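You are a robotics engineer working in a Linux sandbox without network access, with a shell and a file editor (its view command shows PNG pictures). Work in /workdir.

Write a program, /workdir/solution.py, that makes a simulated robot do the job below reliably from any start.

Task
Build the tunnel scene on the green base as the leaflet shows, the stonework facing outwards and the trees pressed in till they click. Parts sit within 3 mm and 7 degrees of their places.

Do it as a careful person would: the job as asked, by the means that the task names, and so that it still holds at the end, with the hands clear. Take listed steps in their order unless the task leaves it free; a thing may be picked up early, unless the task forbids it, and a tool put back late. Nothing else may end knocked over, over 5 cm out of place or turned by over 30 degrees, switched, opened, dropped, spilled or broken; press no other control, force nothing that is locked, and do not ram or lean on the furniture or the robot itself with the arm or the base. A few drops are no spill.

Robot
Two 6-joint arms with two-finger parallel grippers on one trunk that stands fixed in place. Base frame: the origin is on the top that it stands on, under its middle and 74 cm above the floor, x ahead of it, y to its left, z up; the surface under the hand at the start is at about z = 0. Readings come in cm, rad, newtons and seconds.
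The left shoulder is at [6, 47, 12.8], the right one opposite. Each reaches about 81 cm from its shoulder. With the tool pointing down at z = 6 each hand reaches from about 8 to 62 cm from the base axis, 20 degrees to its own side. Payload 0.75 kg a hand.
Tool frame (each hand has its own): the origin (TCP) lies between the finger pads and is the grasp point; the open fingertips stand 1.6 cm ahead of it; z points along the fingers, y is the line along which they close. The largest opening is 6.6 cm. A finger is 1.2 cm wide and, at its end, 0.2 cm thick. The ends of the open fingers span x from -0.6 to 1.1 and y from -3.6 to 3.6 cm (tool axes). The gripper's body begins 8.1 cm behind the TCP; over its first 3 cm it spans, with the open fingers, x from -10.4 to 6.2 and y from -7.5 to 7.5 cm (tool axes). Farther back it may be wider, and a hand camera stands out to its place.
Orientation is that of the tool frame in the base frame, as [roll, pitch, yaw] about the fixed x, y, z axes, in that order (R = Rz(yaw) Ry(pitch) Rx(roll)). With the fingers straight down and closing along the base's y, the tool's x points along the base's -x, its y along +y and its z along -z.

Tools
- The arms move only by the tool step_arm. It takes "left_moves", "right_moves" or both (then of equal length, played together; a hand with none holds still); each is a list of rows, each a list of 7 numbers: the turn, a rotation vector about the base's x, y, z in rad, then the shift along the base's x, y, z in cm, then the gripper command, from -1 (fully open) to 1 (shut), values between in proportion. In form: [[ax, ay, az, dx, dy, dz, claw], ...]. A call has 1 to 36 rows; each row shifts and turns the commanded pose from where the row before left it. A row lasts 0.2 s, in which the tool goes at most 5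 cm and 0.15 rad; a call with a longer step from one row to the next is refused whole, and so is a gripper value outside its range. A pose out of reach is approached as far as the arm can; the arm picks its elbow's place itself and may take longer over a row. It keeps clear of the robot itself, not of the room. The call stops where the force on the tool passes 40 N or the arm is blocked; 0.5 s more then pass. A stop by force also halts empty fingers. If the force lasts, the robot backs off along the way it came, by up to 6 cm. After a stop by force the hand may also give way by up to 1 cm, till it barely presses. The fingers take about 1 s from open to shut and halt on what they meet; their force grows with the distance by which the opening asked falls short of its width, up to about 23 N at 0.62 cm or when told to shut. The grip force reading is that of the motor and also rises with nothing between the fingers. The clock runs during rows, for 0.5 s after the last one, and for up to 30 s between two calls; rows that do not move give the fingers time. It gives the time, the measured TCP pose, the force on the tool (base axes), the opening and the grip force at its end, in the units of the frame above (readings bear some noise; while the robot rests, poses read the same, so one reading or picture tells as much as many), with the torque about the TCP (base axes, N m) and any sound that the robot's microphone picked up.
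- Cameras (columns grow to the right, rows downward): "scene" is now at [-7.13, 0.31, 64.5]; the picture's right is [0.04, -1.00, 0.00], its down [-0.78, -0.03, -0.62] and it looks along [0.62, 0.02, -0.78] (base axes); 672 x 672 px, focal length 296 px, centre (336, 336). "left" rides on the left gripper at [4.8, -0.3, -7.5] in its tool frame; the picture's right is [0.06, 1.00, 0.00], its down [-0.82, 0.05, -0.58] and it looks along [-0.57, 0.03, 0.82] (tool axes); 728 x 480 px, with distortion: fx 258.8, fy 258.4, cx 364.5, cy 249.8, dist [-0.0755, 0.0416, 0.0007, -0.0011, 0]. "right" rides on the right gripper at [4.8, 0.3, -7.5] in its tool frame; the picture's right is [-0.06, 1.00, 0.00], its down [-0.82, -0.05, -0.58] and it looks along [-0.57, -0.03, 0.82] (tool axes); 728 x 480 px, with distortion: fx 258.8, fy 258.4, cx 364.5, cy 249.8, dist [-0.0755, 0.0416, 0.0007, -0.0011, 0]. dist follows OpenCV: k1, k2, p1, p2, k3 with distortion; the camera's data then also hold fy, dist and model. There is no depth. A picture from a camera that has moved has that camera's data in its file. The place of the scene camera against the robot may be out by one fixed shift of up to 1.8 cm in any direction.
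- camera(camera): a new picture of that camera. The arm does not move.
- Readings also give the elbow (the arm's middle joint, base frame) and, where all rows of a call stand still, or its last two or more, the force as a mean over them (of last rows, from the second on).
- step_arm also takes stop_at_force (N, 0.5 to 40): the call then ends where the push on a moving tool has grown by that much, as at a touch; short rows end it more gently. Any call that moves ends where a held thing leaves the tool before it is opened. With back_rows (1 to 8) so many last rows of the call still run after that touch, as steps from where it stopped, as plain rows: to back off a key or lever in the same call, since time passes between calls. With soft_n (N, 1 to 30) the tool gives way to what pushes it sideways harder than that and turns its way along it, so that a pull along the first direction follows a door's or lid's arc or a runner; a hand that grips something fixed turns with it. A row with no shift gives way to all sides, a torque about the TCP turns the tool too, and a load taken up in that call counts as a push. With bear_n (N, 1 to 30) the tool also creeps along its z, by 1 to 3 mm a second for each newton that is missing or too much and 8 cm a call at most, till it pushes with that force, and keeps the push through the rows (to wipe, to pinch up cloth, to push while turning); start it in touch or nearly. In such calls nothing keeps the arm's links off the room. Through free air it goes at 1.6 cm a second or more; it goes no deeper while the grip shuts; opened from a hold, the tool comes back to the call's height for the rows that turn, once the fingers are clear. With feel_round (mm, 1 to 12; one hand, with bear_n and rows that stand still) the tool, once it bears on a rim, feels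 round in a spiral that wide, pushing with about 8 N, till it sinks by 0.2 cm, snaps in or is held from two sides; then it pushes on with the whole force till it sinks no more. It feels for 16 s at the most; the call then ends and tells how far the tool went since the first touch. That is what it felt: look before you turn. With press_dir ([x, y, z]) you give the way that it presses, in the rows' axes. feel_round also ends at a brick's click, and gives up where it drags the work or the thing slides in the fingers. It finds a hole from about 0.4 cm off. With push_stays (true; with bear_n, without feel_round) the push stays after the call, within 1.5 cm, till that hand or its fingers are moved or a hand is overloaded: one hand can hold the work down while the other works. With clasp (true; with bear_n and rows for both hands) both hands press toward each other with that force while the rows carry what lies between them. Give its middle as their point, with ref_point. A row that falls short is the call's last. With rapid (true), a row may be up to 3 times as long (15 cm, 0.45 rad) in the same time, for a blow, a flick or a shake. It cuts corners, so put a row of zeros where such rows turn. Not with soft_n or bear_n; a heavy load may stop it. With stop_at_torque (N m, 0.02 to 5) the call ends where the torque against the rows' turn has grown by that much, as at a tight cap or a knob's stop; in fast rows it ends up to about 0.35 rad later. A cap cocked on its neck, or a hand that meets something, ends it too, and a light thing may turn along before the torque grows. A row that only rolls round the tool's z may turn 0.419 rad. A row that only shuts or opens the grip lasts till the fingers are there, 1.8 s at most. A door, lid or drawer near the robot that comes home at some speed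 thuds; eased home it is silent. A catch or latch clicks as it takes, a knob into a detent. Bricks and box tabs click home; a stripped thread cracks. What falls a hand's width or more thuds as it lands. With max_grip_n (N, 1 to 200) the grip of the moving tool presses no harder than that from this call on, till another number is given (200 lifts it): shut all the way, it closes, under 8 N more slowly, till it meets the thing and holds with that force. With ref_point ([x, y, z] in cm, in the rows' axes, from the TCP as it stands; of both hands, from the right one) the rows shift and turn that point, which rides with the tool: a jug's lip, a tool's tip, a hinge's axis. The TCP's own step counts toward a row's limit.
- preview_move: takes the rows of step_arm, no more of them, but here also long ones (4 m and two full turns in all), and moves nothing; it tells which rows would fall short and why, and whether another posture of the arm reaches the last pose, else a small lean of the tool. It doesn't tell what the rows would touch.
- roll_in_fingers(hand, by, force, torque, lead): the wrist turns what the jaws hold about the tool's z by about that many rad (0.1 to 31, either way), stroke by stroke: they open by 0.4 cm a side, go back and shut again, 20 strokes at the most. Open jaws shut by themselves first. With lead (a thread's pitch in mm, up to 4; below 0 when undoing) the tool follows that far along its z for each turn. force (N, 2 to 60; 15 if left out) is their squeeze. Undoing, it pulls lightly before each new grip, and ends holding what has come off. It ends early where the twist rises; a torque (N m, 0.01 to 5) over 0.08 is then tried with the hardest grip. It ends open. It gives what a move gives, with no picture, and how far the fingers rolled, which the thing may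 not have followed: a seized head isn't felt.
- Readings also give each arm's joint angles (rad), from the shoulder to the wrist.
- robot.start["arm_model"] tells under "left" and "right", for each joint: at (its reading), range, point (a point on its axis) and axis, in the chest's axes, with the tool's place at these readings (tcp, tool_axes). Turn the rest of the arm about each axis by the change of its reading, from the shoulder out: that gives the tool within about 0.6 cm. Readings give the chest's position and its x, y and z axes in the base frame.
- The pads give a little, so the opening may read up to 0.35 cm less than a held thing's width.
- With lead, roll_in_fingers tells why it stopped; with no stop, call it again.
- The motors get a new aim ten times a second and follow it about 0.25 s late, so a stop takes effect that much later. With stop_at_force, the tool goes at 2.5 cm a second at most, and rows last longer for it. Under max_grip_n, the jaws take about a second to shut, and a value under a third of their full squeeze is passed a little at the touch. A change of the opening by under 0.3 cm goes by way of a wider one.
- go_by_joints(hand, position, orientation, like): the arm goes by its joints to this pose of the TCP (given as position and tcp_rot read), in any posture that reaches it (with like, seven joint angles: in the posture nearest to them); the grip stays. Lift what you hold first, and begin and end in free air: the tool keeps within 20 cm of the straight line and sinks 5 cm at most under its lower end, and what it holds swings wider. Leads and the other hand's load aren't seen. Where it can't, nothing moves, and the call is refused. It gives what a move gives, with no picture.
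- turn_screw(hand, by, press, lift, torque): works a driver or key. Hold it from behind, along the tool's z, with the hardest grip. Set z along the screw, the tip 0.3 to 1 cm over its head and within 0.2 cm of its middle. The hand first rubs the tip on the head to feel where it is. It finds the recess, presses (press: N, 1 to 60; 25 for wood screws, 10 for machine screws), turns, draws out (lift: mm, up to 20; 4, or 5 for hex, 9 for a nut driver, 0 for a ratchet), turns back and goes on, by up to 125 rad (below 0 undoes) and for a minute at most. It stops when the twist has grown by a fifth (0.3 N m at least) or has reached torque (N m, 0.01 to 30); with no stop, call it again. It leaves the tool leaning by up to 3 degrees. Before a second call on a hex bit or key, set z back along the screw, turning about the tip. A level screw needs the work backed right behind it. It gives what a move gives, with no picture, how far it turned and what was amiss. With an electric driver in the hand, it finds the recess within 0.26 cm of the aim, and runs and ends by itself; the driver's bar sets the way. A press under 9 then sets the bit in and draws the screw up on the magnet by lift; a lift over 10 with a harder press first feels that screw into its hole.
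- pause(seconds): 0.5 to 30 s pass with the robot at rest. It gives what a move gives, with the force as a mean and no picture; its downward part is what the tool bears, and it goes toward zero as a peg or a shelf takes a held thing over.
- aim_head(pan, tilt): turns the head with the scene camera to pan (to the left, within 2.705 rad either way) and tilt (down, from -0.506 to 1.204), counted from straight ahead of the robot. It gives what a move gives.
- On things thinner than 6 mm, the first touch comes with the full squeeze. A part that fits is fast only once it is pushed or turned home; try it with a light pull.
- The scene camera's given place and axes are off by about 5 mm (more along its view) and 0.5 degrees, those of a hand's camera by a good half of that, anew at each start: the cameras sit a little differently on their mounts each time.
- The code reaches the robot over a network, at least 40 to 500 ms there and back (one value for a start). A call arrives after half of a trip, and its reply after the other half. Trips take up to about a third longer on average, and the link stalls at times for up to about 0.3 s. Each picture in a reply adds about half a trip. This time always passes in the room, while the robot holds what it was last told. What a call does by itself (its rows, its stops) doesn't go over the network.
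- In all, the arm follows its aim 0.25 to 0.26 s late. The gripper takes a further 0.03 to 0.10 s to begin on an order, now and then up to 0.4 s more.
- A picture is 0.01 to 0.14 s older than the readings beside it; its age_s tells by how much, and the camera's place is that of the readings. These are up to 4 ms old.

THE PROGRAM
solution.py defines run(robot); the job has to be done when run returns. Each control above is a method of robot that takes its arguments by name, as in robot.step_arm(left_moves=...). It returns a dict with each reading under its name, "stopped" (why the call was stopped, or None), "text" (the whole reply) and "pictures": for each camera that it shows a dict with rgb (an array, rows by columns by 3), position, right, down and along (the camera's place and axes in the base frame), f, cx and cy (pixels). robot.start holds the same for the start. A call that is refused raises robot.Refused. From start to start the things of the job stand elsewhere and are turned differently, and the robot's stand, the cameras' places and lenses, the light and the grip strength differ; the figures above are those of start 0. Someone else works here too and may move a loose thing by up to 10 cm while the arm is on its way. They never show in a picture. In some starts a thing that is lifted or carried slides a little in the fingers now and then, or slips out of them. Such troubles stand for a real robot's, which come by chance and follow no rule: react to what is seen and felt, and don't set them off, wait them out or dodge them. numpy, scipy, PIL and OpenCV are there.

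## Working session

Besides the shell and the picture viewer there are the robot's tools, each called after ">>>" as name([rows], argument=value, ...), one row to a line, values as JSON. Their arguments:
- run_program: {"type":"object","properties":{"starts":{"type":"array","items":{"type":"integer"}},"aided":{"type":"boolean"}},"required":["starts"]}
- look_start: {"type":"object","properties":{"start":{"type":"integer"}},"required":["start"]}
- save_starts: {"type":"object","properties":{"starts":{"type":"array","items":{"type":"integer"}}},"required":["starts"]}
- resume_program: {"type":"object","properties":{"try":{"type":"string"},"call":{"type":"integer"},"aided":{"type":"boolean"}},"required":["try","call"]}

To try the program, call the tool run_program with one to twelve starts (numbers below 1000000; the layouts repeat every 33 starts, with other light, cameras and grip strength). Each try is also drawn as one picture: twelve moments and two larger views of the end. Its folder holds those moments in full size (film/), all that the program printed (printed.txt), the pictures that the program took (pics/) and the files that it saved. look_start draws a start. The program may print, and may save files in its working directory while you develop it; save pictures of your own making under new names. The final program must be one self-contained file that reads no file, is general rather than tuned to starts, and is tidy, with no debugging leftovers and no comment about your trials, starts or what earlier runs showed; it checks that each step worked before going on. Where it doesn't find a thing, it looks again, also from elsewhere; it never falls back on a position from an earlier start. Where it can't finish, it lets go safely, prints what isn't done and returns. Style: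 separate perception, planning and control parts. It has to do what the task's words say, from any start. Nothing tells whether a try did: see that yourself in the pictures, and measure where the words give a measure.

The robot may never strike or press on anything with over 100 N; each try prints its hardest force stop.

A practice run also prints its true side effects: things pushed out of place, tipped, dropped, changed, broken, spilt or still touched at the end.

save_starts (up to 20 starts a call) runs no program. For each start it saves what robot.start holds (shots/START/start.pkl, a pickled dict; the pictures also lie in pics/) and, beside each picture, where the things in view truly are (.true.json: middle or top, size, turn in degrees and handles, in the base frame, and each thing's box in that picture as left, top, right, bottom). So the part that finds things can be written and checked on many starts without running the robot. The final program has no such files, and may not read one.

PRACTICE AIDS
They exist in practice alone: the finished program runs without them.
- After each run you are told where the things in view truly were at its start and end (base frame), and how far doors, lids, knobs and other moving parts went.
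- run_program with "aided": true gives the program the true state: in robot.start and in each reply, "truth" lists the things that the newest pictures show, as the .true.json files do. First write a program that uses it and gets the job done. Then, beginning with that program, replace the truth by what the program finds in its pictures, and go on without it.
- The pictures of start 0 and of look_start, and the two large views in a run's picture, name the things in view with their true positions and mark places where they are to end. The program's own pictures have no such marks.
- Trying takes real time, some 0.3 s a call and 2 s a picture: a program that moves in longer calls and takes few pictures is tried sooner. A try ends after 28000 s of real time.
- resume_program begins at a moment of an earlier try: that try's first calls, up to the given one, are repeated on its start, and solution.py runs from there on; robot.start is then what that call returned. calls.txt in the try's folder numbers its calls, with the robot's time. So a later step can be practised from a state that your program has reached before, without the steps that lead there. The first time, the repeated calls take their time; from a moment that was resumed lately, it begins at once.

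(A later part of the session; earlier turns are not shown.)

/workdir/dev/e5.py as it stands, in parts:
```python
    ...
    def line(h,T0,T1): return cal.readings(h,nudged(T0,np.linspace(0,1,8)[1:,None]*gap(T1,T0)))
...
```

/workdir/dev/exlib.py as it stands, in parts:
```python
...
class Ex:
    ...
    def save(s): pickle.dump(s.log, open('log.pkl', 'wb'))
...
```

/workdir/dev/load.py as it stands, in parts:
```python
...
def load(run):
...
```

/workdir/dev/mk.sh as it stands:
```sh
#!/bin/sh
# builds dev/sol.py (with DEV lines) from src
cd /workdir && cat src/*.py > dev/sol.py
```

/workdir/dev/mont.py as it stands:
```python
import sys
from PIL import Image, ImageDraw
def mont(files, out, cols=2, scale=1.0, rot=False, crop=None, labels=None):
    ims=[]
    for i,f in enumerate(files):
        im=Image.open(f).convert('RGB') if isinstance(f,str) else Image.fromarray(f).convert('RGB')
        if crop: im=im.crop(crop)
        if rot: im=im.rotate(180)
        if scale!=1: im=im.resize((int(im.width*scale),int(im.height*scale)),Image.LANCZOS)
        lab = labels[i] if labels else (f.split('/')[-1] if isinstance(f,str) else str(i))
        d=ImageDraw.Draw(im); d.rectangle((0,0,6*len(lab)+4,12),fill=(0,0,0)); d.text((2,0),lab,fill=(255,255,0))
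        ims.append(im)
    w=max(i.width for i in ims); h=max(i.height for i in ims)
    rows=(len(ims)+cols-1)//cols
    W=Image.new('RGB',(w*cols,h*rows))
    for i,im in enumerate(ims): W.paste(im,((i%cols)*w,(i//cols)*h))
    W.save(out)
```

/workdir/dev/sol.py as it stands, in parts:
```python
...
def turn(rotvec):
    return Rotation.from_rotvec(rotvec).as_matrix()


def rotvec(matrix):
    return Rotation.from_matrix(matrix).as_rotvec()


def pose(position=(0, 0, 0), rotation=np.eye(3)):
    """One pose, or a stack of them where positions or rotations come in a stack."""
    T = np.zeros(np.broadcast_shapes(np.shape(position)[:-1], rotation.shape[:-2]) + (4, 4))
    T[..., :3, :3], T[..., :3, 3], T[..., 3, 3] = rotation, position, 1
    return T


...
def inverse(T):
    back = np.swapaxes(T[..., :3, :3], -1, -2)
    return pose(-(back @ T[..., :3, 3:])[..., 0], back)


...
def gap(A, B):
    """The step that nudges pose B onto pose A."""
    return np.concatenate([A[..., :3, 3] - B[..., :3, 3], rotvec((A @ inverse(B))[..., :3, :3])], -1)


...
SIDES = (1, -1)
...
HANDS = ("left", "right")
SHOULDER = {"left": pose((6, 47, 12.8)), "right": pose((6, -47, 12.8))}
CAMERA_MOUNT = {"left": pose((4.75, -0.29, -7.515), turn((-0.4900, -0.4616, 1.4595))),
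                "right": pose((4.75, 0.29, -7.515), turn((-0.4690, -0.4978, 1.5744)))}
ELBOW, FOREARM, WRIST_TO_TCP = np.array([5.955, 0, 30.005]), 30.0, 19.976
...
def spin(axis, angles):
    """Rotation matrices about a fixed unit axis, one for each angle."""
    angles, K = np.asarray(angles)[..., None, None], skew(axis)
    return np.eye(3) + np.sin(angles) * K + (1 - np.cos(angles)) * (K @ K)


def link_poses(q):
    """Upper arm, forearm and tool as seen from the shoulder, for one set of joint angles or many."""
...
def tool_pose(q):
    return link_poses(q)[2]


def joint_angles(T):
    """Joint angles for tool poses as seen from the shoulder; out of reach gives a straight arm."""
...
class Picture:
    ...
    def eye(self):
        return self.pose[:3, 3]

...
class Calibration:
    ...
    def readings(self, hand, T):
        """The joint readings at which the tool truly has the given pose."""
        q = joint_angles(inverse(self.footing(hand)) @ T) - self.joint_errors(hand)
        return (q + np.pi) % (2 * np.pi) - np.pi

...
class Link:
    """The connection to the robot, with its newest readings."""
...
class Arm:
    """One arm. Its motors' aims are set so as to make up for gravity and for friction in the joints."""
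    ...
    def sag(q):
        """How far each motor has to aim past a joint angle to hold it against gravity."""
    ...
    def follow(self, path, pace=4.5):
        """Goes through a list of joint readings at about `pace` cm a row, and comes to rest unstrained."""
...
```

View /workdir/runs/007_start2/film.png

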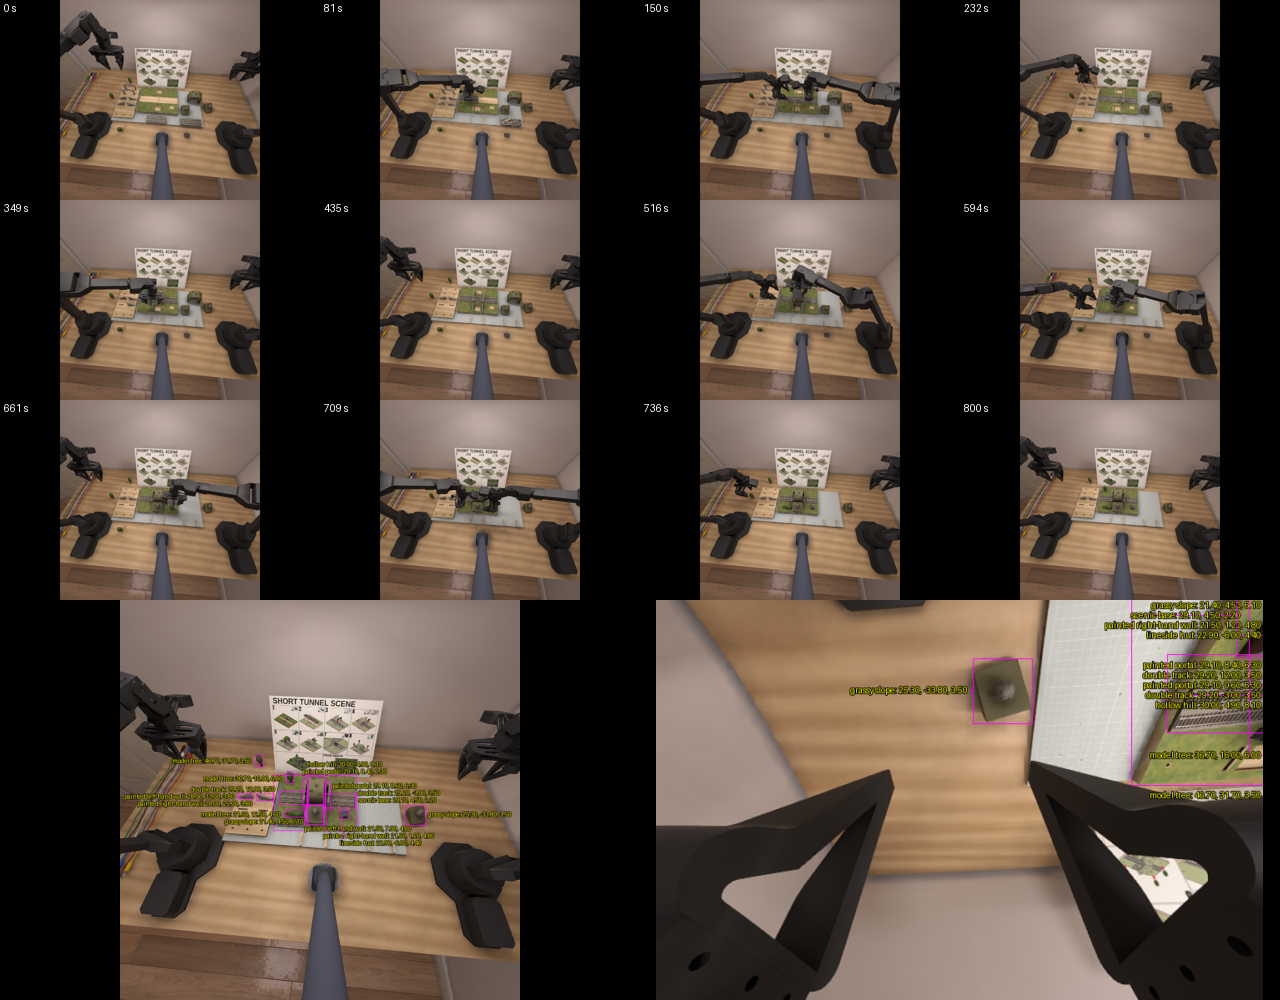

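```bash
cd /workdir
cat > dev/t18.py <<'E'
from dv import *
rows=[]
for r,run in enumerate(('runs/007_start2','runs/007_start22','runs/007_start13')):
    L=pickle.load(open(run+'/log.pkl','rb'))
    stops={h:0 for h in HANDS}
    for i,(n,k,d) in enumerate(L):
        if n=='step_arm' and d['stopped']:
            for h in HANDS: stops[h]+=1
        if 'follow' in d:
            h,q0,qw,lean,q1=d['follow']
            rows.append((r,h,i,q0,qw,lean,q1,stops[h],any('out of reach' in kk for kk in d),d[h+'_opening']))
pickle.dump(rows,open('v/follow.pkl','wb'))
np.set_printoptions(precision=1,suppress=True,linewidth=200)
for r in range(3):
  for h in HANDS:
    R=[x for x in rows if x[0]==r and x[1]==h and x[7]==0 and not x[8]]
    st=np.array([x[4]-x[3] for x in R])*1e3; e=np.array([x[6]-x[4] for x in R])*1e3; ln=np.array([x[5] for x in R])
    print(r,h,len(R))
    for j in range(6):
        s=''
        for lo,hi in ((0,.3),(.3,3),(3,10),(10,50),(50,1e4)):
            m=(abs(st[:,j])>=lo)&(abs(st[:,j])<hi)
            for sg in ((1,-1) if lo else (0,)):
                mm=m&(np.sign(ln[:,j])==sg) if lo else m
                s+=' %3d:%5.1f±%3.1f'%(mm.sum(),np.median(e[mm,j]),1.48*np.median(abs(e[mm,j]-np.median(e[mm,j])))) if mm.sum()>2 else ' '*14
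            s+=' |'
        print('  ',j,s)
E
python dev/t18.py
```

```text
0 left 165
   0  100:  0.0±0.6 |  16: -0.0±0.3   4:  1.5±1.4 |   7: -1.6±2.5   4:  4.4±2.9 |   3:-10.1±3.5               |  15: -1.6±5.9  16: -3.4±2.8 |
   1   85: -0.3±0.6 |                             |   6: -6.8±2.9   4:  0.6±3.0 |  22: -5.0±4.5   7: -3.6±4.8 |  24:  1.2±6.0  16: -5.3±3.1 |
   2   62:  0.7±0.9 |                             |                10:  3.6±4.7 |  23:  6.2±4.8  20: 11.0±2.0 |  23:  6.0±8.6  22:  6.0±5.1 |
   3   22:  1.4±1.6 |  25:  0.8±3.2  45:  1.2±1.7 |  16:  1.1±6.6  33:  3.2±2.4 |                10:  2.5±1.9 |   5:  2.4±1.9   7:  1.9±2.4 |
   4    4: -0.7±2.1 |   6: -3.6±0.4  16:  1.0±3.0 |  24: -4.2±5.3  33:  2.8±4.3 |   6: -5.5±2.0  20: -0.7±6.6 |  23: -0.5±3.7  33: -0.6±4.7 |
   5   17: -0.1±1.9 |  43: -0.8±1.4  21: -2.8±5.0 |  28: -2.2±2.9  18:  5.9±2.8 |   5: -4.0±11.1               |  17: -3.8±3.7  14: -2.4±3.8 |
0 right 118
   0   62: -0.1±0.4 |   7: -0.5±0.2               |   5: -3.0±1.2               |                11: 23.0±2.8 |  13:  2.0±3.5  15:  0.1±4.6 |
   1   30: -0.4±0.9 |                             |   6: -4.7±5.7   6:  2.4±2.7 |  10: -0.4±5.5  10:  2.3±4.1 |  39:-35.9±71.3  15:  1.7±6.5 |
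   2   35:  0.5±1.6 |                             |                 4:  3.1±1.6 |  14:  1.8±4.7   8: 10.0±8.4 |  23:  3.2±5.2  33: 93.9±130.5 |
   3   10:  0.6±3.5 |  13: -0.8±2.7  24:  1.0±2.6 |   8:  0.5±4.2  38:  3.8±1.5 |                 6:  4.5±7.9 |  10: -0.5±3.5   8:  3.1±2.2 |
   4    3: -3.5±4.4 |   8: -3.0±1.9  10: -0.3±2.9 |  11: -3.5±2.6   8: -0.2±3.9 |   8:-16.0±15.0   6: -3.1±4.2 |  38:-11.1±25.4  26: -2.3±6.6 |
   5   11:  0.2±0.5 |  36: -0.4±2.0  19: -0.2±3.0 |  14: -1.3±2.0   8: -2.9±2.9 |                             |  14: -1.2±4.5  16:  0.1±4.1 |
1 left 135
   0   81:  0.0±0.4 |   3:  2.6±2.7  16: -0.0±1.0 |                13:  5.8±1.7 |                             |  17:  3.8±3.4   4:  4.5±1.2 |
   1   74: -0.2±0.8 |                             |   7: -4.4±0.7   5:  1.6±2.3 |  17:  0.6±6.8   6: -1.0±2.5 |  15:  1.5±8.8  10: -1.2±4.0 |
   2   68:  0.5±1.3 |                             |   3:  4.9±2.6  12:  2.6±5.7 |  14:  3.8±5.4   4:  0.7±2.7 |  19:  2.5±9.9  15:  1.1±5.7 |
   3   10:  2.1±1.6 |  13:  2.3±4.2  27:  1.2±1.1 |  12:  1.1±2.6  55:  4.4±2.9 |   4:  1.9±2.1   7: -0.3±5.1 |                 5:  3.5±8.0 |
   4    9: -0.0±1.4 |  10:  0.0±4.3  17: -2.4±4.2 |  14:  0.4±4.0  30:  1.8±5.0 |                13:  0.1±4.8 |  15: -1.4±4.3  26:  0.9±7.1 |
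   5    6:  0.8±2.2 |  24:  2.3±4.3  33:  0.8±2.4 |  16:  2.5±4.7  28:  2.4±3.8 |                 7:  6.3±2.1 |  11:  2.9±3.3  10:  5.7±4.6 |
1 right 42
   0   14:  0.1±0.4 |   3: -0.7±2.6               |                             |                             |  10: -0.5±4.6  11:  0.2±3.6 |
   1    9: -0.0±0.4 |                             |                             |   3: -0.5±1.2               |  14: -2.8±7.8  10: -1.4±2.6 |
   2    9: -0.0±1.1 |                             |                             |   8:  3.0±3.0               |  11:  3.5±6.2  10:  2.7±7.4 |
   3    4: -2.3±1.3 |   6: -0.4±1.1   6: -0.1±1.0 |   7: -1.3±1.0   3:  0.1±0.4 |                             |   7: -0.4±3.0   7: -2.6±4.3 |
   4                |                             |   5: -3.2±3.7   5:  2.1±2.7 |                             |  12: -1.0±2.8  15:  0.6±7.0 |
   5                |   8: -0.3±1.2   7: -0.2±2.4 |                             |                             |  11: -1.4±5.2  11:  2.4±9.7 |
2 left 114
   0   66:  0.2±0.5 |                16:  0.3±1.0 |                 6:  4.5±4.3 |                             |  14:  0.3±3.6  10:  2.1±2.1 |
   1   47:  0.0±0.6 |                             |                 9:  3.5±2.3 |  16:  1.9±5.2   8:  0.3±1.9 |  17:  2.2±6.7  12: -1.2±2.8 |
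   2   52:  0.0±0.8 |                             |                 4:  1.1±2.1 |  16:  2.4±4.6   3:  3.5±6.5 |  18:  3.0±4.9  16: -0.1±2.5 |
   3   16:  1.4±1.5 |  15:  0.8±2.3  23:  1.9±1.4 |   5:  3.7±0.3  40:  2.5±2.3 |                 4:  2.3±0.7 |   4: -1.0±2.9   6: -0.8±1.4 |
   4    3: -0.1±1.2 |  10: -1.8±3.0   6: -1.4±1.3 |  31: -3.1±2.6   3:  0.9±5.6 |   8:-10.7±1.9  11: -0.8±2.6 |  17: -2.8±3.9  25: -4.2±4.7 |
   5   14: -0.1±2.0 |  26:  0.1±2.8  22: -0.9±3.6 |  11:  3.0±2.6  14:  2.7±1.9 |                             |  13:  2.2±2.3  11:  1.7±5.2 |
2 right 104
   0   55:  0.7±1.1 |   5:  2.5±3.4   4:  1.0±0.9 |                 9:  6.1±3.8 |                10:  9.7±3.7 |   9:  3.2±4.8  12:  3.0±2.4 |
   1   40: -0.1±0.9 |                             |                 4: -1.9±8.3 |   4:  4.0±3.1   4:  5.9±1.1 |  39:-53.2±76.1  11: -1.3±2.9 |
   2   34:  0.7±2.3 |                             |                 8:  5.1±2.0 |  12:  8.9±6.9  11:  9.8±13.1 |  14:  6.5±8.1  25: 96.8±128.9 |
   3    3: -9.8±2.5 |  10: -5.8±7.4   5: -4.0±3.1 |  49: -6.9±2.9   4: -3.8±3.3 |  16: -9.5±7.2   3: -4.2±1.0 |   8: -8.0±8.1   6: -7.6±1.2 |
   4                |   6: -7.7±5.0               |  23: -6.2±3.6               |  24:-24.5±17.7   4: -6.4±4.6 |  26:-41.8±54.8  18: -9.2±5.5 |
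   5    3:  0.8±2.0 |   6:  4.3±4.7  19:  2.7±2.8 |   3:  3.8±1.7  44:  6.3±2.5 |                 7: 22.1±1.4 |  11:  7.5±3.3  11:  6.6±4.3 |
```

```bash
cd /workdir && cat > dev/t19.py <<'E'
from dv import *
from scipy.optimize import least_squares
rows=pickle.load(open('v/follow.pkl','rb'))
np.set_printoptions(precision=1,suppress=True,linewidth=200)
def feats(q):
    upper, fore, tool = link_poses(q)
    outward = np.cross(upper[..., :3, 1], Z)
    F=np.zeros((len(q),6,14))
    lev=[np.vecdot(v, outward) for v in (fore[..., :3, 3] / FOREARM, fore[..., :3, 2], tool[...,:3,2],tool[...,:3,0])]
    F[:,1,0:4]=np.stack(lev,1); F[:,2,4:7]=np.stack(lev[1:],1)
    for j,axis in enumerate((fore[..., :3, 2], fore[..., :3, 1], tool[..., :3, 2])):
        F[:,3+j,7+2*j]=np.vecdot(np.cross(Z,tool[...,:3,2]),axis); F[:,3+j,8+2*j]=np.vecdot(np.cross(Z,tool[...,:3,0]),axis)
    F[:,1,13]=np.vecdot(upper[...,:3,0],outward)
    return F
A=[];b=[];meta=[]
ep={}
for x in rows:
    r,h,i,q0,qw,lean,q1,stops,oor,op=x
    if oor: ep[(r,h,'dead')]=1
    if stops or (r,h,'dead') in ep or abs(q1-qw).max()>0.025: continue
    k=r*2+HANDS.index(h)
    P=tool_pose(qw+1e-5*np.eye(7,6,-1)); J=gap(P[1:],P[0]).T*1e5
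    M=np.linalg.inv(J)@np.block([[np.eye(3)*100,np.zeros((3,3))],[np.zeros((3,3)),P[0][:3,:3]]])
    F=feats(qw[None])[0]
    for j in range(6):
        if abs(lean[j])<0.99: continue
        a=np.zeros(36+14+36); a[6*k:6*k+6]=M[j]; a[36:50]=F[j]; a[50+6*k+j]=-lean[j]
        A.append(a); b.append((q1-qw-Arm.sag(qw)-lean*Arm.FRICTION)[j]*1e3); meta.append((k,j,(qw-q0)[j]*1e3,lean[j],Arm.sag(qw)[j]*1e3))
A=np.array(A);b=np.array(b);meta=np.array(meta); w=np.ones(len(b))
for it in range(10):
    s=np.linalg.solve(A.T@(A*w[:,None])+0.01*np.eye(A.shape[1]),A.T@(w*b)); e=b-A@s; w=1/(1+(e/4)**2)
print(s[:36].reshape(6,6)); print(s[36:50]); print(s[50:].reshape(6,6))
for j in range(6):
    t=''
    for lo,hi in ((.3,3),(3,10),(10,50),(50,1e4)):
        m=(meta[:,1]==j)&(abs(meta[:,2])>=lo)&(abs(meta[:,2])<hi); ee=e[m]*meta[m,3]
        t+=' %3d:%5.1f±%3.1f'%(m.sum(),np.median(ee),1.48*np.median(abs(ee-np.median(ee)))) if m.sum()>2 else ' '*14
    print(j,t)
import PIL.ImageDraw as D
im=Image.new('RGB',(1200,800),'white'); d=D.Draw(im)
for j in range(6):
    ox,oy=400*(j%3)+40,400*(j//3)+360
    d.line([ox,oy-350,ox,oy,ox+350,oy],fill='gray'); d.line([ox,oy,ox+350,oy-350],fill='gray'); d.text((ox+10,oy-350),'joint %d (25 mrad)'%j,fill='black')
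    for a,bb,ee,m in zip(A,b,e,meta):
        if m[1]!=j: continue
        actual=(m[2]+bb+m[4]+m[3]*Arm.FRICTION[j]*1e3)*m[3]; pred=actual-ee*m[3]
        if -2<pred<25 and -2<actual<25: d.ellipse([ox+14*pred-2,oy-14*actual-2,ox+14*pred+2,oy-14*actual+2],fill=['red','blue','green','orange','purple','black'][int(m[0])])
im.save('v/a.png')
E
python dev/t19.py
```

```text
[[-0.6  1.  -0.  -2.5  1.9  0.1]
 [-0.1  0.2 -0.7 -1.6  1.8 -0.4]
 [ 0.4  1.  -0.   0.6  4.4  2.2]
 [-0.1 -0.3  0.   0.8  1.3 -1.5]
 [ 0.7  0.  -1.1 -0.9  0.8 -0.4]
 [-0.4  0.6 -1.8  6.6  3.3 -1.5]]
[18.7 -5.6  9.1 -0.3 12.3 -1.6 -0.   9.  -1.1 -7.6  0.1  0.  -3.  13.1]
[[ 4.7 10.3  8.2  2.4  3.7  5.4]
 [ 5.4 11.4  9.2  3.3  3.5  5.2]
 [ 5.1 10.5  6.7  2.4  3.   4.7]
 [ 5.4 10.8  8.5  2.8  4.3  5.3]
 [ 5.1 10.5  8.1  3.4  3.5  5.5]
 [ 3.4  9.4  7.7  3.3  3.4  4.3]]
0   47:  0.8±1.8  44: -2.1±2.7  13: -3.6±4.3 106:  0.3±4.2
1    9: -1.2±1.7  48: -0.9±3.2 106: -0.6±4.2 172:  0.7±4.0
2    5:  0.5±4.1  48:  0.6±2.1 127: -0.8±4.5 184:  0.3±4.8
3  168:  0.3±2.1 233: -0.5±2.2  42: -0.5±2.5  72:  0.2±3.2
4   80: -0.1±2.8 186:  0.1±3.0  87: -0.3±4.0 233:  0.0±3.7
5  200:  0.4±2.6 164: -0.3±3.4  23: -4.3±6.5 122: -0.6±4.8
```

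View /workdir/v/a.png

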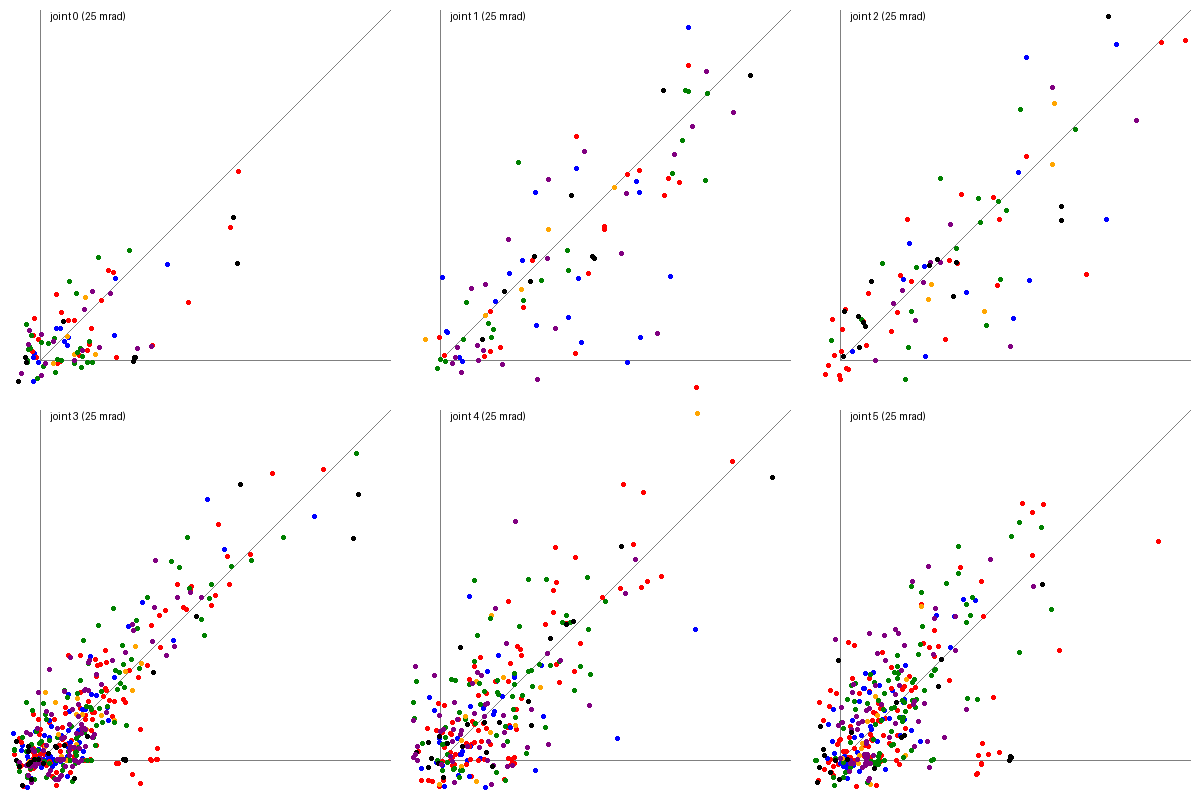

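```bash
cd /workdir && cat > dev/t20.py <<'E'
from dv import *
np.set_printoptions(precision=2,suppress=True,linewidth=200)
for run in ('runs/007_start2','runs/007_start22'):
    L=pickle.load(open(run+'/log.pkl','rb')); E={h:[] for h in HANDS}
    for i,(n,k,d) in enumerate(L):
        if n!='camera': last=d; continue
        h=k['camera']
        if h=='scene': continue
        p=d['pictures'][h]
        T=pose(p['position'],turn(rotvec(np.column_stack([p[k] for k in ("right", "down", "along")]))))
        qc=joint_angles(inverse(SHOULDER[h])@T@inverse(CAMERA_MOUNT[h]))
        Tt=pose(last[h+'_position'],Rotation.from_euler('xyz',last[h+'_tcp_rot']).as_matrix())
        qt=joint_angles(inverse(SHOULDER[h])@Tt)
        qj=np.array(last[h+'_joint angles'])*(np.array([-1,1,1,-1,1,-1]) if h=='left' else 1)
        E[h].append((qt-qc,qj-qc,qj-qt,gap(Tt,T@inverse(CAMERA_MOUNT[h]))*[.01,.01,.01,1,1,1]))
    print(last['left_position'],last['left_tcp_rot'],last['left_joint angles'],last['left_elbow'],p['position'],p['right'])
    for h in HANDS:
        e=np.array(E[h])*1e3; print(h,len(e))
        for k,nm in enumerate(('tcp-cam','joint-cam','joint-tcp','cart')): print('  ',nm,e[:,k].mean(0),e[:,k].std(0))
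E
python dev/t20.py
```

```text
Traceback (most recent call last):
  File "/workdir/dev/t20.py", line 14, in <module>
    qj=np.array(last[h+'_joint angles'])*(np.array([-1,1,1,-1,1,-1]) if h=='left' else 1)
       ~~~~~~~~~~~~~~~~~~~~~~~~~~~~~~~~~^^~~~~~~~~~~~~~~~~~~~~~~~~~~~~~~~~~~~~~~~~~~~~~~~
ValueError: operands could not be broadcast together with shapes (7,) (6,) 
```

```bash
cd /workdir && sed -i "s/qj=np.array(last\[h+'_joint angles'\])/qj=np.delete(last[h+'_joint angles'],2)/" dev/t20.py && python dev/t20.py; cat dev/kin.py
```

```text
[27.15, 41.14, 25.99] [3.063, 0.024, -3.106] [0.344, -0.454, 0.0, 1.906, -0.082, 1.695, 0.37] [-1.3, 49.61, 42.42] [35.12 -7.39 17.46] [-1.   -0.02  0.04]
left 51
   tcp-cam [ 0.54  2.75 -2.86  0.06 -1.62 -0.09] [1.34 0.65 1.25 1.12 1.34 2.08]
   joint-cam [ 0.47  2.88 -3.32  0.35 -0.94  0.28] [1.31 0.68 1.11 0.96 1.15 1.81]
   joint-tcp [-0.06  0.14 -0.46  0.29  0.67  0.37] [0.92 0.61 0.91 0.98 1.22 1.36]
   cart [ 0.89 -0.81 -0.11 -1.3  -1.08  0.85] [0.17 0.2  0.15 0.86 0.85 1.14]
right 45
   tcp-cam [ 1.73  2.02 -3.37 -2.64  1.67  2.44] [0.7  1.88 3.58 1.41 2.62 1.72]
   joint-cam [ 1.76  1.82 -3.47 -3.02  2.29  1.87] [0.96 1.45 2.41 1.9  1.89 1.97]
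   joint-tcp [ 0.03 -0.2  -0.1  -0.38  0.62 -0.57] [0.79 0.99 1.58 1.26 1.33 1.31]
   cart [-0.13  0.47 -0.03 -1.63 -1.1   0.62] [0.18 0.18 0.15 0.83 0.65 0.61]
[33.61, 17.57, 26.03] [-2.777, -0.167, 1.553] [0.756, 0.456, 0.0, 0.869, 0.154, 2.192, -0.737] [19.51, 34.3, 37.1] [34.41 -7.5  16.59] [-1.    0.05  0.03]
left 48
   tcp-cam [-2.78  2.3  -2.37 -0.09 -0.14 -2.81] [2.01 1.34 1.7  0.91 1.53 2.09]
   joint-cam [-2.96  2.37 -2.48  0.67  0.39 -2.48] [2.06 1.44 1.61 1.24 1.39 2.05]
   joint-tcp [-0.18  0.07 -0.11  0.77  0.54  0.33] [0.87 0.79 0.91 1.29 1.28 1.63]
   cart [-0.35 -1.07 -0.16 -0.15  0.21  0.  ] [0.16 0.15 0.19 0.72 0.89 0.68]
right 43
   tcp-cam [-0.49  1.49 -2.33  0.27  1.12 -0.62] [0.61 0.79 1.31 1.14 1.42 1.53]
   joint-cam [-0.35  1.49 -2.47 -0.42  1.66 -0.78] [0.69 0.84 1.37 0.97 1.26 1.21]
   joint-tcp [ 0.14  0.   -0.14 -0.69  0.54 -0.17] [0.7  0.74 0.89 1.41 0.88 1.55]
   cart [ 0.32  0.34  0.08 -0.03  0.32  0.3 ] [0.16 0.18 0.18 0.9  0.67 0.52]
import numpy as np
from scipy.spatial.transform import Rotation as Rot
def rz(a): c,s=np.cos(a),np.sin(a); return np.array([[c,-s,0],[s,c,0],[0,0,1.]])
def ry(a): c,s=np.cos(a),np.sin(a); return np.array([[c,0,s],[0,1.,0],[-s,0,c]])
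def rx(a): c,s=np.cos(a),np.sin(a); return np.array([[1.,0,0],[0,c,-s],[0,s,c]])
def poe(m,q):
    R=np.eye(3); t=np.zeros(3)
    pts=[];axs=[]
    for a,p,ax,qi in zip(m['at'],m['point'],m['axis'],q):
        ax=np.array(ax); p=np.array(p)
        pts.append(R@p+t); axs.append(R@ax)
        if not ax.any(): continue
        Ri=Rot.from_rotvec(ax/np.linalg.norm(ax)*(qi-a)).as_matrix()
        t=t+R@(p-Ri@p); R=R@Ri
    return R@m['tcp']+t, R@np.array(m['tool_axes']).T, np.array(pts), np.array(axs)
```

```bash
cd /workdir
cat > dev/e6.py <<'E'

import pickle,time
def run(robot):
    link=Link(robot); A={h:Arm(link,h) for h in HANDS}; rng=np.random.default_rng(int(robot.start['left_position'][0]*100))
    out=[]; F=Arm.FRICTION; t0=time.time()
    def send(aims):
        kw={}
        for h in HANDS:
            P=tool_pose(np.array(aims[h])); st=gap(P,np.concatenate([A[h].command[None],P[:-1]])); A[h].command=P[-1]
            kw[h+'_moves']=np.column_stack([st[:,3:],st[:,:3],-np.ones(len(st))]).tolist()
        link.readings=robot.step_arm(**kw)
    q0={h:joint_angles(inverse(SHOULDER[h])@pose((48,15*s,24),np.diag([-1.,1,-1]))) for h,s in zip(HANDS,SIDES)}
    q0={h:joint_angles(inverse(SHOULDER[h])@pose((40,12*s,20),np.diag([-1.,1,-1]))) for h,s in zip(HANDS,SIDES)}
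    send({h:np.linspace(joint_angles(A[h].command),q0[h],7)[1:] for h in HANDS})
    for name in 'ABCDEFG':
        for n in range(20):
            aims={}; rec={}
            for h in HANDS:
                q=A[h].q; w=q0[h]+rng.normal(0,0.005,6); c=w+Arm.sag(q0[h]); lean=np.sign(w-q); sg=np.array([1,1,-1,1,1,1]); amp=None
                if name=='A': a=[c+lean*F]*3+[c]
                if name=='B': a=[c+sg*F*k*(-1)**i for i,k in enumerate([2.4,2.1,1.8,1.5,1.2,0.9,0])]
                if name=='C': a=[c+sg*F*k*(-1)**i for i,k in enumerate([1.6,1.4,1.2,1.0,0.8]) for _ in (0,1)]+[c]
                if name=='D': a=[c+sg*F*k*(-1)**i for i,k in enumerate([1.8]*8+[0])]
                if name=='E': a=[c-sg*(F+0.012)]*2+[c+sg*(F-0.008),c+sg*(F-0.004),c+sg*F,c+sg*F,c]
                if name=='F': amp=rng.uniform(0.8,2.6,6); w=q; c=q+Arm.sag(q0[h]); a=[c+lean*F*amp,c]
                if name=='G': a=[c+lean*F]
                aims[h]=a; rec[h]=(q,w,lean,amp)
            t=link.readings['t']; r=time.time(); send(aims)
            for h in HANDS: out.append((name,h,*rec[h],A[h].q,link.readings['t']-t,time.time()-r,link.readings[h+'_contact_force'],link.readings[h+'_moment']))
    pickle.dump(out,open('out.pkl','wb')); print(time.time()-t0,link.readings['t'])
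E
dev/mk.sh; cat dev/sol.py dev/e6.py > solution.py; (for i in $(seq 1 12); do sleep 10; top -bn1 | head -12 | tail -6; done > v/top.txt 2>&1 &)
```

```text
(no output)
```

>>> run_program(starts=[100,101])

```text
start 100: the program crashed; ended at 0 s after 1 calls; force stops 0; side effects: none; picture: runs/008_start100/film.png
truly, at the start (base frame, cm): scenic base middle [29.1, -0.5, 2.2], turned -90.0 degrees; double track middle [13.2, -0.5, 2.3], turned -90.0 degrees; painted portal middle [38.0, 24.0, 5.3], turned -90.0 degrees; painted left-hand wall middle [28.0, 28.0, 3.8], turned -90.0 degrees; painted right-hand wall middle [28.0, 20.0, 3.8], turned -90.0 degrees; grassy slope middle [16.3, -37.2, 3.5], turned -5.0 degrees; double track middle [13.2, -24.5, 2.3], turned -90.0 degrees; painted portal middle [33.0, 24.0, 5.3], turned -90.0 degrees; painted left-hand wall middle [23.0, 28.0, 3.8], turned -90.0 degrees; painted right-hand wall middle [23.0, 20.0, 3.8], turned -90.0 degrees; grassy slope middle [21.5, -29.5, 4.6], turned -90.0 degrees; hollow hill middle [33.6, -27.1, 5.9], turned -168.0 degrees; lineside hut middle [32.1, -38.3, 1.4], turned -38.0 degrees; model tree middle [44.2, 28.8, 3.5], turned -103.0 degrees; model tree middle [1.3, 32.9, 1.3], turned 150.0 degrees; model tree middle [7.2, 5.6, 3.5], turned -106.0 degrees
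truly, at the end (base frame, cm): scenic base middle [29.1, -0.5, 2.2], turned -90.0 degrees; double track middle [13.2, -0.5, 2.3], turned -90.0 degrees; painted portal middle [38.0, 24.0, 5.3], turned -90.0 degrees; painted left-hand wall middle [28.0, 28.0, 3.8], turned -90.0 degrees; painted right-hand wall middle [28.0, 20.0, 3.8], turned -90.0 degrees; grassy slope middle [16.3, -37.2, 3.5], turned -5.0 degrees; double track middle [13.2, -24.5, 2.3], turned -90.0 degrees; painted portal middle [33.0, 24.0, 5.3], turned -90.0 degrees; painted left-hand wall middle [23.0, 28.0, 3.8], turned -90.0 degrees; painted right-hand wall middle [23.0, 20.0, 3.8], turned -90.0 degrees; grassy slope middle [21.5, -29.5, 4.6], turned -90.0 degrees; hollow hill middle [33.6, -27.1, 5.9], turned -168.0 degrees; lineside hut middle [32.1, -38.3, 1.4], turned -38.0 degrees; model tree middle [44.2, 28.8, 3.5], turned -103.0 degrees; model tree middle [1.3, 32.9, 1.3], turned 150.0 degrees; model tree middle [7.2, 5.6, 3.5], turned -106.0 degrees
Traceback (most recent call last):
  File "solution.py", line 827, in run
    send({h:np.linspace(joint_angles(A[h].command),q0[h],7)[1:] for h in HANDS})
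    ~~~~^^^^^^^^^^^^^^^^^^^^^^^^^^^^^^^^^^^^^^^^^^^^^^^^^^^^^^^^^^^^^^^^^^^^^^^^
  File "solution.py", line 824, in send
    link.readings=robot.step_arm(**kw)
                  ~~~~~~~~~~~~~~^^^^^^
Refused: row 1 steps farther than a row can; nothing moved

start 101: the program crashed; ended at 0 s after 1 calls; force stops 0; side effects: none; picture: runs/008_start101/film.png
truly, at the start (base frame, cm): scenic base middle [29.1, 4.5, 2.2], turned -90.0 degrees; double track middle [13.2, 4.5, 2.3], turned -90.0 degrees; painted portal middle [38.0, 29.0, 5.3], turned -90.0 degrees; painted left-hand wall middle [28.0, 33.0, 3.8], turned -90.0 degrees; painted right-hand wall middle [28.0, 25.0, 3.8], turned -90.0 degrees; grassy slope middle [21.5, -16.0, 4.6], turned -90.0 degrees; double track middle [13.2, -19.5, 2.3], turned -90.0 degrees; painted portal middle [33.0, 29.0, 5.3], turned -90.0 degrees; painted left-hand wall middle [23.0, 33.0, 3.8], turned -90.0 degrees; painted right-hand wall middle [23.0, 25.0, 3.8], turned -90.0 degrees; grassy slope middle [25.3, -33.8, 3.5], turned -76.0 degrees; hollow hill middle [31.7, -23.2, 5.9], turned 173.0 degrees; lineside hut middle [4.4, -16.6, 1.4], turned -92.0 degrees; model tree middle [46.7, 31.7, 3.5], turned 110.0 degrees; model tree middle [29.2, 42.0, 3.5], turned 88.0 degrees; model tree middle [4.0, 27.6, 3.5], turned -95.0 degrees
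truly, at the end (base frame, cm): scenic base middle [29.1, 4.5, 2.2], turned -90.0 degrees; double track middle [13.2, 4.5, 2.3], turned -90.0 degrees; painted portal middle [38.0, 29.0, 5.3], turned -90.0 degrees; painted left-hand wall middle [28.0, 33.0, 3.8], turned -90.0 degrees; painted right-hand wall middle [28.0, 25.0, 3.8], turned -90.0 degrees; grassy slope middle [21.5, -16.0, 4.6], turned -90.0 degrees; double track middle [13.2, -19.5, 2.3], turned -90.0 degrees; painted portal middle [33.0, 29.0, 5.3], turned -90.0 degrees; painted left-hand wall middle [23.0, 33.0, 3.8], turned -90.0 degrees; painted right-hand wall middle [23.0, 25.0, 3.8], turned -90.0 degrees; grassy slope middle [25.3, -33.8, 3.5], turned -76.0 degrees; hollow hill middle [31.7, -23.2, 5.9], turned 173.0 degrees; lineside hut middle [4.4, -16.6, 1.4], turned -92.0 degrees; model tree middle [46.7, 31.7, 3.5], turned 110.0 degrees; model tree middle [29.2, 42.0, 3.5], turned 88.0 degrees; model tree middle [4.0, 27.6, 3.5], turned -95.0 degrees
Traceback (most recent call last):
  File "solution.py", line 827, in run
    send({h:np.linspace(joint_angles(A[h].command),q0[h],7)[1:] for h in HANDS})
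    ~~~~^^^^^^^^^^^^^^^^^^^^^^^^^^^^^^^^^^^^^^^^^^^^^^^^^^^^^^^^^^^^^^^^^^^^^^^^
  File "solution.py", line 824, in send
    link.readings=robot.step_arm(**kw)
                  ~~~~~~~~~~~~~~^^^^^^
Refused: row 3 steps farther than a row can; nothing moved
```

```bash
cd /workdir && sed -i 's/q0\[h\],7)/q0[h],30)/; s/\[2.4,2.1,1.8,1.5,1.2,0.9,0\]/[2.2,2.0,1.8,1.5,1.2,0.9,0]/' dev/e6.py && cat dev/sol.py dev/e6.py > solution.py; (for i in $(seq 1 12); do sleep 10; top -bn1 | head -12 | tail -6; done > v/top2.txt 2>&1 &)
```

```text
(no output)
```

>>> run_program(starts=[0,1], aided=true)

```text
start 0: the program ran to its end; ended at 272 s after 141 calls; force stops 0; side effects: none; picture: runs/009_start0/film.png
truly, at the start (base frame, cm): scenic base middle [39.1, -0.5, 2.2], turned -90.0 degrees; double track middle [23.2, -0.5, 2.3], turned -90.0 degrees; painted portal middle [48.0, 24.0, 5.3], turned -90.0 degrees; painted left-hand wall middle [38.0, 28.0, 3.8], turned -90.0 degrees; painted right-hand wall middle [38.0, 20.0, 3.8], turned -90.0 degrees; grassy slope middle [31.5, -21.0, 4.6], turned -90.0 degrees; double track middle [23.2, -24.5, 2.3], turned -90.0 degrees; painted portal middle [43.0, 24.0, 5.3], turned -90.0 degrees; painted left-hand wall middle [33.0, 28.0, 3.8], turned -90.0 degrees; painted right-hand wall middle [33.0, 20.0, 3.8], turned -90.0 degrees; grassy slope middle [41.3, -39.9, 3.5], turned -8.0 degrees; hollow hill middle [40.8, -20.1, 5.9], turned -89.0 degrees; lineside hut middle [17.5, -19.5, 1.4], turned -29.0 degrees; model tree middle [17.4, 34.6, 3.5], turned -137.0 degrees; model tree middle [16.8, -8.2, 3.5], turned -97.0 degrees; model tree middle [17.6, 17.2, 3.5], turned -16.0 degrees
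truly, at the end (base frame, cm): scenic base middle [39.1, -0.5, 2.2], turned -90.0 degrees; double track middle [23.2, -0.5, 2.3], turned -90.0 degrees; painted portal middle [48.0, 24.0, 5.3], turned -90.0 degrees; painted left-hand wall middle [38.0, 28.0, 3.8], turned -90.0 degrees; painted right-hand wall middle [38.0, 20.0, 3.8], turned -90.0 degrees; grassy slope middle [31.5, -21.0, 4.6], turned -90.0 degrees; double track middle [23.2, -24.5, 2.3], turned -90.0 degrees; painted portal middle [43.0, 24.0, 5.3], turned -90.0 degrees; painted left-hand wall middle [33.0, 28.0, 3.8], turned -90.0 degrees; painted right-hand wall middle [33.0, 20.0, 3.8], turned -90.0 degrees; grassy slope middle [41.3, -39.9, 3.5], turned -8.0 degrees; hollow hill middle [40.8, -20.1, 5.9], turned -89.0 degrees; lineside hut middle [17.5, -19.5, 1.4], turned -29.0 degrees; model tree middle [17.4, 34.6, 3.5], turned -137.0 degrees; model tree middle [16.8, -8.2, 3.5], turned -97.0 degrees; model tree middle [17.6, 17.2, 3.5], turned -16.0 degrees
156.74873542785645 272.0

start 1: the program ran to its end; ended at 262 s after 141 calls; force stops 0; side effects: none; picture: runs/009_start1/film.png
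truly, at the start (base frame, cm): scenic base middle [29.1, -0.5, 2.2], turned -90.0 degrees; double track middle [13.2, -0.5, 2.3], turned -90.0 degrees; painted portal middle [38.0, 24.0, 5.3], turned -90.0 degrees; painted left-hand wall middle [28.0, 28.0, 3.8], turned -90.0 degrees; painted right-hand wall middle [28.0, 20.0, 3.8], turned -90.0 degrees; grassy slope middle [16.3, -37.2, 3.5], turned -5.0 degrees; double track middle [13.2, -24.5, 2.3], turned -90.0 degrees; painted portal middle [33.0, 24.0, 5.3], turned -90.0 degrees; painted left-hand wall middle [23.0, 28.0, 3.8], turned -90.0 degrees; painted right-hand wall middle [23.0, 20.0, 3.8], turned -90.0 degrees; grassy slope middle [21.5, -29.5, 4.6], turned -90.0 degrees; hollow hill middle [33.6, -27.1, 5.9], turned -168.0 degrees; lineside hut middle [32.1, -38.3, 1.4], turned -38.0 degrees; model tree middle [44.2, 28.8, 3.5], turned -103.0 degrees; model tree middle [1.3, 32.9, 1.3], turned 150.0 degrees; model tree middle [7.2, 5.6, 3.5], turned -106.0 degrees
truly, at the end (base frame, cm): scenic base middle [29.1, -0.5, 2.2], turned -90.0 degrees; double track middle [13.2, -0.5, 2.3], turned -90.0 degrees; painted portal middle [38.0, 24.0, 5.3], turned -90.0 degrees; painted left-hand wall middle [28.0, 28.0, 3.8], turned -90.0 degrees; painted right-hand wall middle [28.0, 20.0, 3.8], turned -90.0 degrees; grassy slope middle [16.3, -37.2, 3.5], turned -5.0 degrees; double track middle [13.2, -24.5, 2.3], turned -90.0 degrees; painted portal middle [33.0, 24.0, 5.3], turned -90.0 degrees; painted left-hand wall middle [23.0, 28.0, 3.8], turned -90.0 degrees; painted right-hand wall middle [23.0, 20.0, 3.8], turned -90.0 degrees; grassy slope middle [21.5, -29.5, 4.6], turned -90.0 degrees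; hollow hill middle [33.6, -27.1, 5.9], turned -168.0 degrees; lineside hut middle [32.1, -38.3, 1.4], turned -38.0 degrees; model tree middle [44.2, 28.8, 3.5], turned -103.0 degrees; model tree middle [1.3, 32.9, 1.3], turned 150.0 degrees; model tree middle [7.2, 5.6, 3.5], turned -106.0 degrees
155.2072513103485 262.3
```

```bash
cd /workdir; sed -n 30,42p v/top2.txt; cat > dev/t21.py <<'E'
from dv import *
np.set_printoptions(precision=1,suppress=True,linewidth=200)
O=[pickle.load(open(f,'rb')) for f in sorted(glob.glob(sys.argv[1]+'*/out.pkl'))]
for name in sorted({x[0] for x in O[0]}):
    res=[];sl=[];cart=[];means=[]
    for o in O:
        for h in HANDS:
            R=[x for x in o if x[0]==name and x[1]==h][1:]
            e=np.array([x[6]-x[3] for x in R])*1e3; st=np.array([x[3]-x[2] for x in R])*1e3
            means.append(e.mean(0)); e-=e.mean(0); res.append(e); sl.append(st)
            c=np.array([gap(tool_pose(x[6]),tool_pose(x[3]))[:3]@spin(Z,x[3][0]) for x in R])*10; cart.append(c-c.mean(0))
    e=np.vstack(res); st=np.vstack(sl)
    print(name,'std',e.std(0),'slope',((e*st).sum(0)/(st*st+1e-9).sum(0)).round(2),'mm rad,tan,z',np.vstack(cart).std(0),'t %.1f real %.1f'%(R[3][7],R[3][8]))
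    if len(sys.argv)>2: print(np.array(means))
E
python dev/t21.py runs/009
```

```text
    4 root       0 -20       0      0      0 I   0.0   0.0   0:00.00 kworker/R+
  PID USER      PR  NI    VIRT    RES    SHR S  %CPU  %MEM     TIME+ COMMAND
    1 root      10 -10   67704  14900   9960 S   0.0   0.4   0:18.24 process_a+
    2 root      20   0       0      0      0 S   0.0   0.0   0:00.00 kthreadd
    3 root      20   0       0      0      0 S   0.0   0.0   0:00.00 pool_work+
    4 root       0 -20       0      0      0 I   0.0   0.0   0:00.00 kworker/R+
    5 root       0 -20       0      0      0 I   0.0   0.0   0:00.00 kworker/R+
  PID USER      PR  NI    VIRT    RES    SHR S  %CPU  %MEM     TIME+ COMMAND
    1 root      10 -10   67704  14900   9960 S   0.0   0.4   0:18.28 process_a+
    2 root      20   0       0      0      0 S   0.0   0.0   0:00.00 kthreadd
    3 root      20   0       0      0      0 S   0.0   0.0   0:00.00 pool_work+
    4 root       0 -20       0      0      0 I   0.0   0.0   0:00.00 kworker/R+
    5 root       0 -20       0      0      0 I   0.0   0.0   0:00.00 kworker/R+
A std [1.7 3.  4.7 1.8 4.2 2.4] slope [ 0.  -0.1  0.1  0.   0.1  0. ] mm rad,tan,z [0.9 0.8 1.5] t 1.5 real 0.9
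B std [1.7 3.5 4.6 1.3 3.8 2. ] slope [-0.1 -0.3 -0.1 -0.  -0.  -0.1] mm rad,tan,z [0.8 0.8 1.5] t 2.0 real 1.0
C std [1.3 2.5 4.4 1.4 4.1 2.5] slope [ 0.  -0.  -0.1  0.   0.   0. ] mm rad,tan,z [0.8 0.7 1.1] t 2.9 real 1.3
D std [1.5 2.9 4.6 1.6 3.5 2.1] slope [-0.1 -0.1  0.   0.  -0.   0. ] mm rad,tan,z [0.8 0.7 1.4] t 2.5 real 1.8
E std [1.3 2.4 4.1 1.9 3.8 1.9] slope [ 0.  -0.  -0.1  0.1 -0.  -0. ] mm rad,tan,z [0.7 0.6 0.7] t 2.3 real 1.3
F std [1.  2.1 4.  2.  3.8 2. ] slope [0. 0. 0. 0. 0. 0.] mm rad,tan,z [0.6 0.5 1.4] t 1.1 real 0.6
G std [1.9 3.6 5.2 2.  3.7 2.5] slope [-0.1 -0.2 -0.  -0.  -0.  -0. ] mm rad,tan,z [0.8 0.8 1.5] t 0.8 real 0.5
```

```bash
cd /workdir && cat > dev/t22.py <<'E'
from dv import *
np.set_printoptions(precision=2,suppress=True,linewidth=200)
O=[pickle.load(open(f,'rb')) for f in sorted(glob.glob('runs/009*/out.pkl'))]
for name in 'ACE':
    C=[]
    for o in O:
        for h in HANDS:
            R=[x for x in o if x[0]==name and x[1]==h][1:]
            c=np.array([(gap(tool_pose(x[6]),tool_pose(x[3])).reshape(2,3)@spin(Z,x[3][0])).ravel() for x in R])*[10,10,10,1e3,1e3,1e3]; print(c.mean(0)); c-=c.mean(0); C.append(c)
    C=np.array(C); print(name,'std',C.std((0,1)),'lag1',(C[:,1:]*C[:,:-1]).mean((0,1))/C.var((0,1)))
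print(np.corrcoef(C.reshape(-1,6).T)); print(R[0][3]); print(C[0].T.round(1))
print((np.array([x[6] for x in R])*1e3/1.534%1).T)
E
python dev/t22.py
```

```text
[ 0.52  0.32 -1.07  3.17  3.25 -1.63]
[ 0.21 -0.16 -1.01  0.69  3.29 -1.35]
[-0.11 -0.76 -1.23  0.89  3.37  1.05]
[ 0.05  0.28 -1.03  1.25  1.13 -0.06]
A std [0.9  0.8  1.49 1.75 3.97 2.41] lag1 [-0.29 -0.31  0.04 -0.29 -0.31 -0.18]
[ 0.3   0.22 -1.02  4.43  2.32 -1.86]
[ 0.33 -1.12 -0.63  1.63  4.25  0.29]
[-1.33 -1.13 -0.87  1.73  4.53  2.38]
[-0.31 -1.34 -0.17  1.88  1.63  2.17]
C std [0.82 0.66 1.07 1.4  2.96 2.16] lag1 [-0.12  0.05  0.25  0.04 -0.24  0.1 ]
[-0.04  0.8  -0.22  4.41  2.01 -3.59]
[-0.15 -1.02 -0.23  0.67  4.36 -1.7 ]
[-1.86 -1.18 -0.05  1.08  1.42  0.16]
[-0.92 -1.5   1.46  2.6  -0.49 -1.17]
E std [0.71 0.59 0.66 1.92 2.91 1.64] lag1 [-0.03  0.3   0.31 -0.11  0.04  0.03]
[[ 1.    0.18 -0.15  0.38 -0.65  0.06]
 [ 0.18  1.   -0.18  0.24 -0.08  0.19]
 [-0.15 -0.18  1.   -0.15 -0.14 -0.1 ]
 [ 0.38  0.24 -0.15  1.   -0.35  0.15]
 [-0.65 -0.08 -0.14 -0.35  1.    0.02]
 [ 0.06  0.19 -0.1   0.15  0.02  1.  ]]
[0.8  0.47 1.   0.   1.67 0.8 ]
[[ 0.   0.5 -0.1 -0.4  1.9  0.  -0.4 -0.9 -0.  -1.2 -0.7  0.4  1.3  0.   0.2 -0.3  0.   0.9 -1.2]
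 [-0.4 -1.1  0.8  0.1  0.  -0.4 -0.9 -0.6  0.6  0.5  0.7  0.4  1.5 -0.3 -0.7 -0.7 -0.   0.2  0.3]
 [ 0.1 -0.2  0.4  0.6 -0.9 -0.3 -0.6  0.6  0.9  0.5  0.1 -0.3 -0.2  0.5 -0.4  0.   0.1 -0.7 -0.1]
 [ 0.2  1.  -0.1 -1.9 -1.1 -0.5  0.3 -2.1  3.5  0.8  0.3 -0.1  0.9 -1.1 -0.9 -1.6  0.   3.5 -1. ]
 [-3.9  1.5 -0.3 -0.2 -2.1  3.4  3.2  3.3 -2.5  3.2  2.4  1.3 -7.7 -2.6  3.5 -1.2 -0.6 -3.9  3.3]
 [-2.   1.9  2.2 -1.8  1.5 -3.  -0.4 -2.4  0.8  0.4  1.6 -1.2  1.5  2.4 -0.1 -0.6  0.1  1.5 -2.4]]
[[0.13 0.84 0.65 0.26 0.29 0.01 0.65 0.49 0.48 0.19 0.54 0.66 0.5  0.4  0.93 0.08 0.04 0.02 0.81]
 [0.55 0.13 0.09 0.94 0.15 0.25 0.2  0.9  0.67 0.82 0.67 0.46 0.56 0.17 0.79 0.69 0.21 0.22 0.86]
 [0.82 0.58 0.1  0.31 0.89 0.25 0.63 0.75 0.1  0.95 0.09 0.63 0.54 0.39 0.16 0.66 0.76 0.33 0.92]
 [0.99 0.3  0.35 0.42 0.34 0.51 0.83 0.3  0.51 0.92 0.65 0.07 0.07 0.86 0.56 0.49 0.5  0.3  0.37]
 [0.19 0.32 0.46 0.71 0.74 0.31 0.81 0.22 0.43 0.12 0.54 0.44 0.41 0.85 0.8  0.41 0.21 0.47 0.41]
 [0.14 0.35 0.12 0.91 0.55 0.74 0.15 0.41 0.15 0.63 0.75 0.54 0.51 0.93 0.16 0.09 0.69 0.6  0.06]]
```

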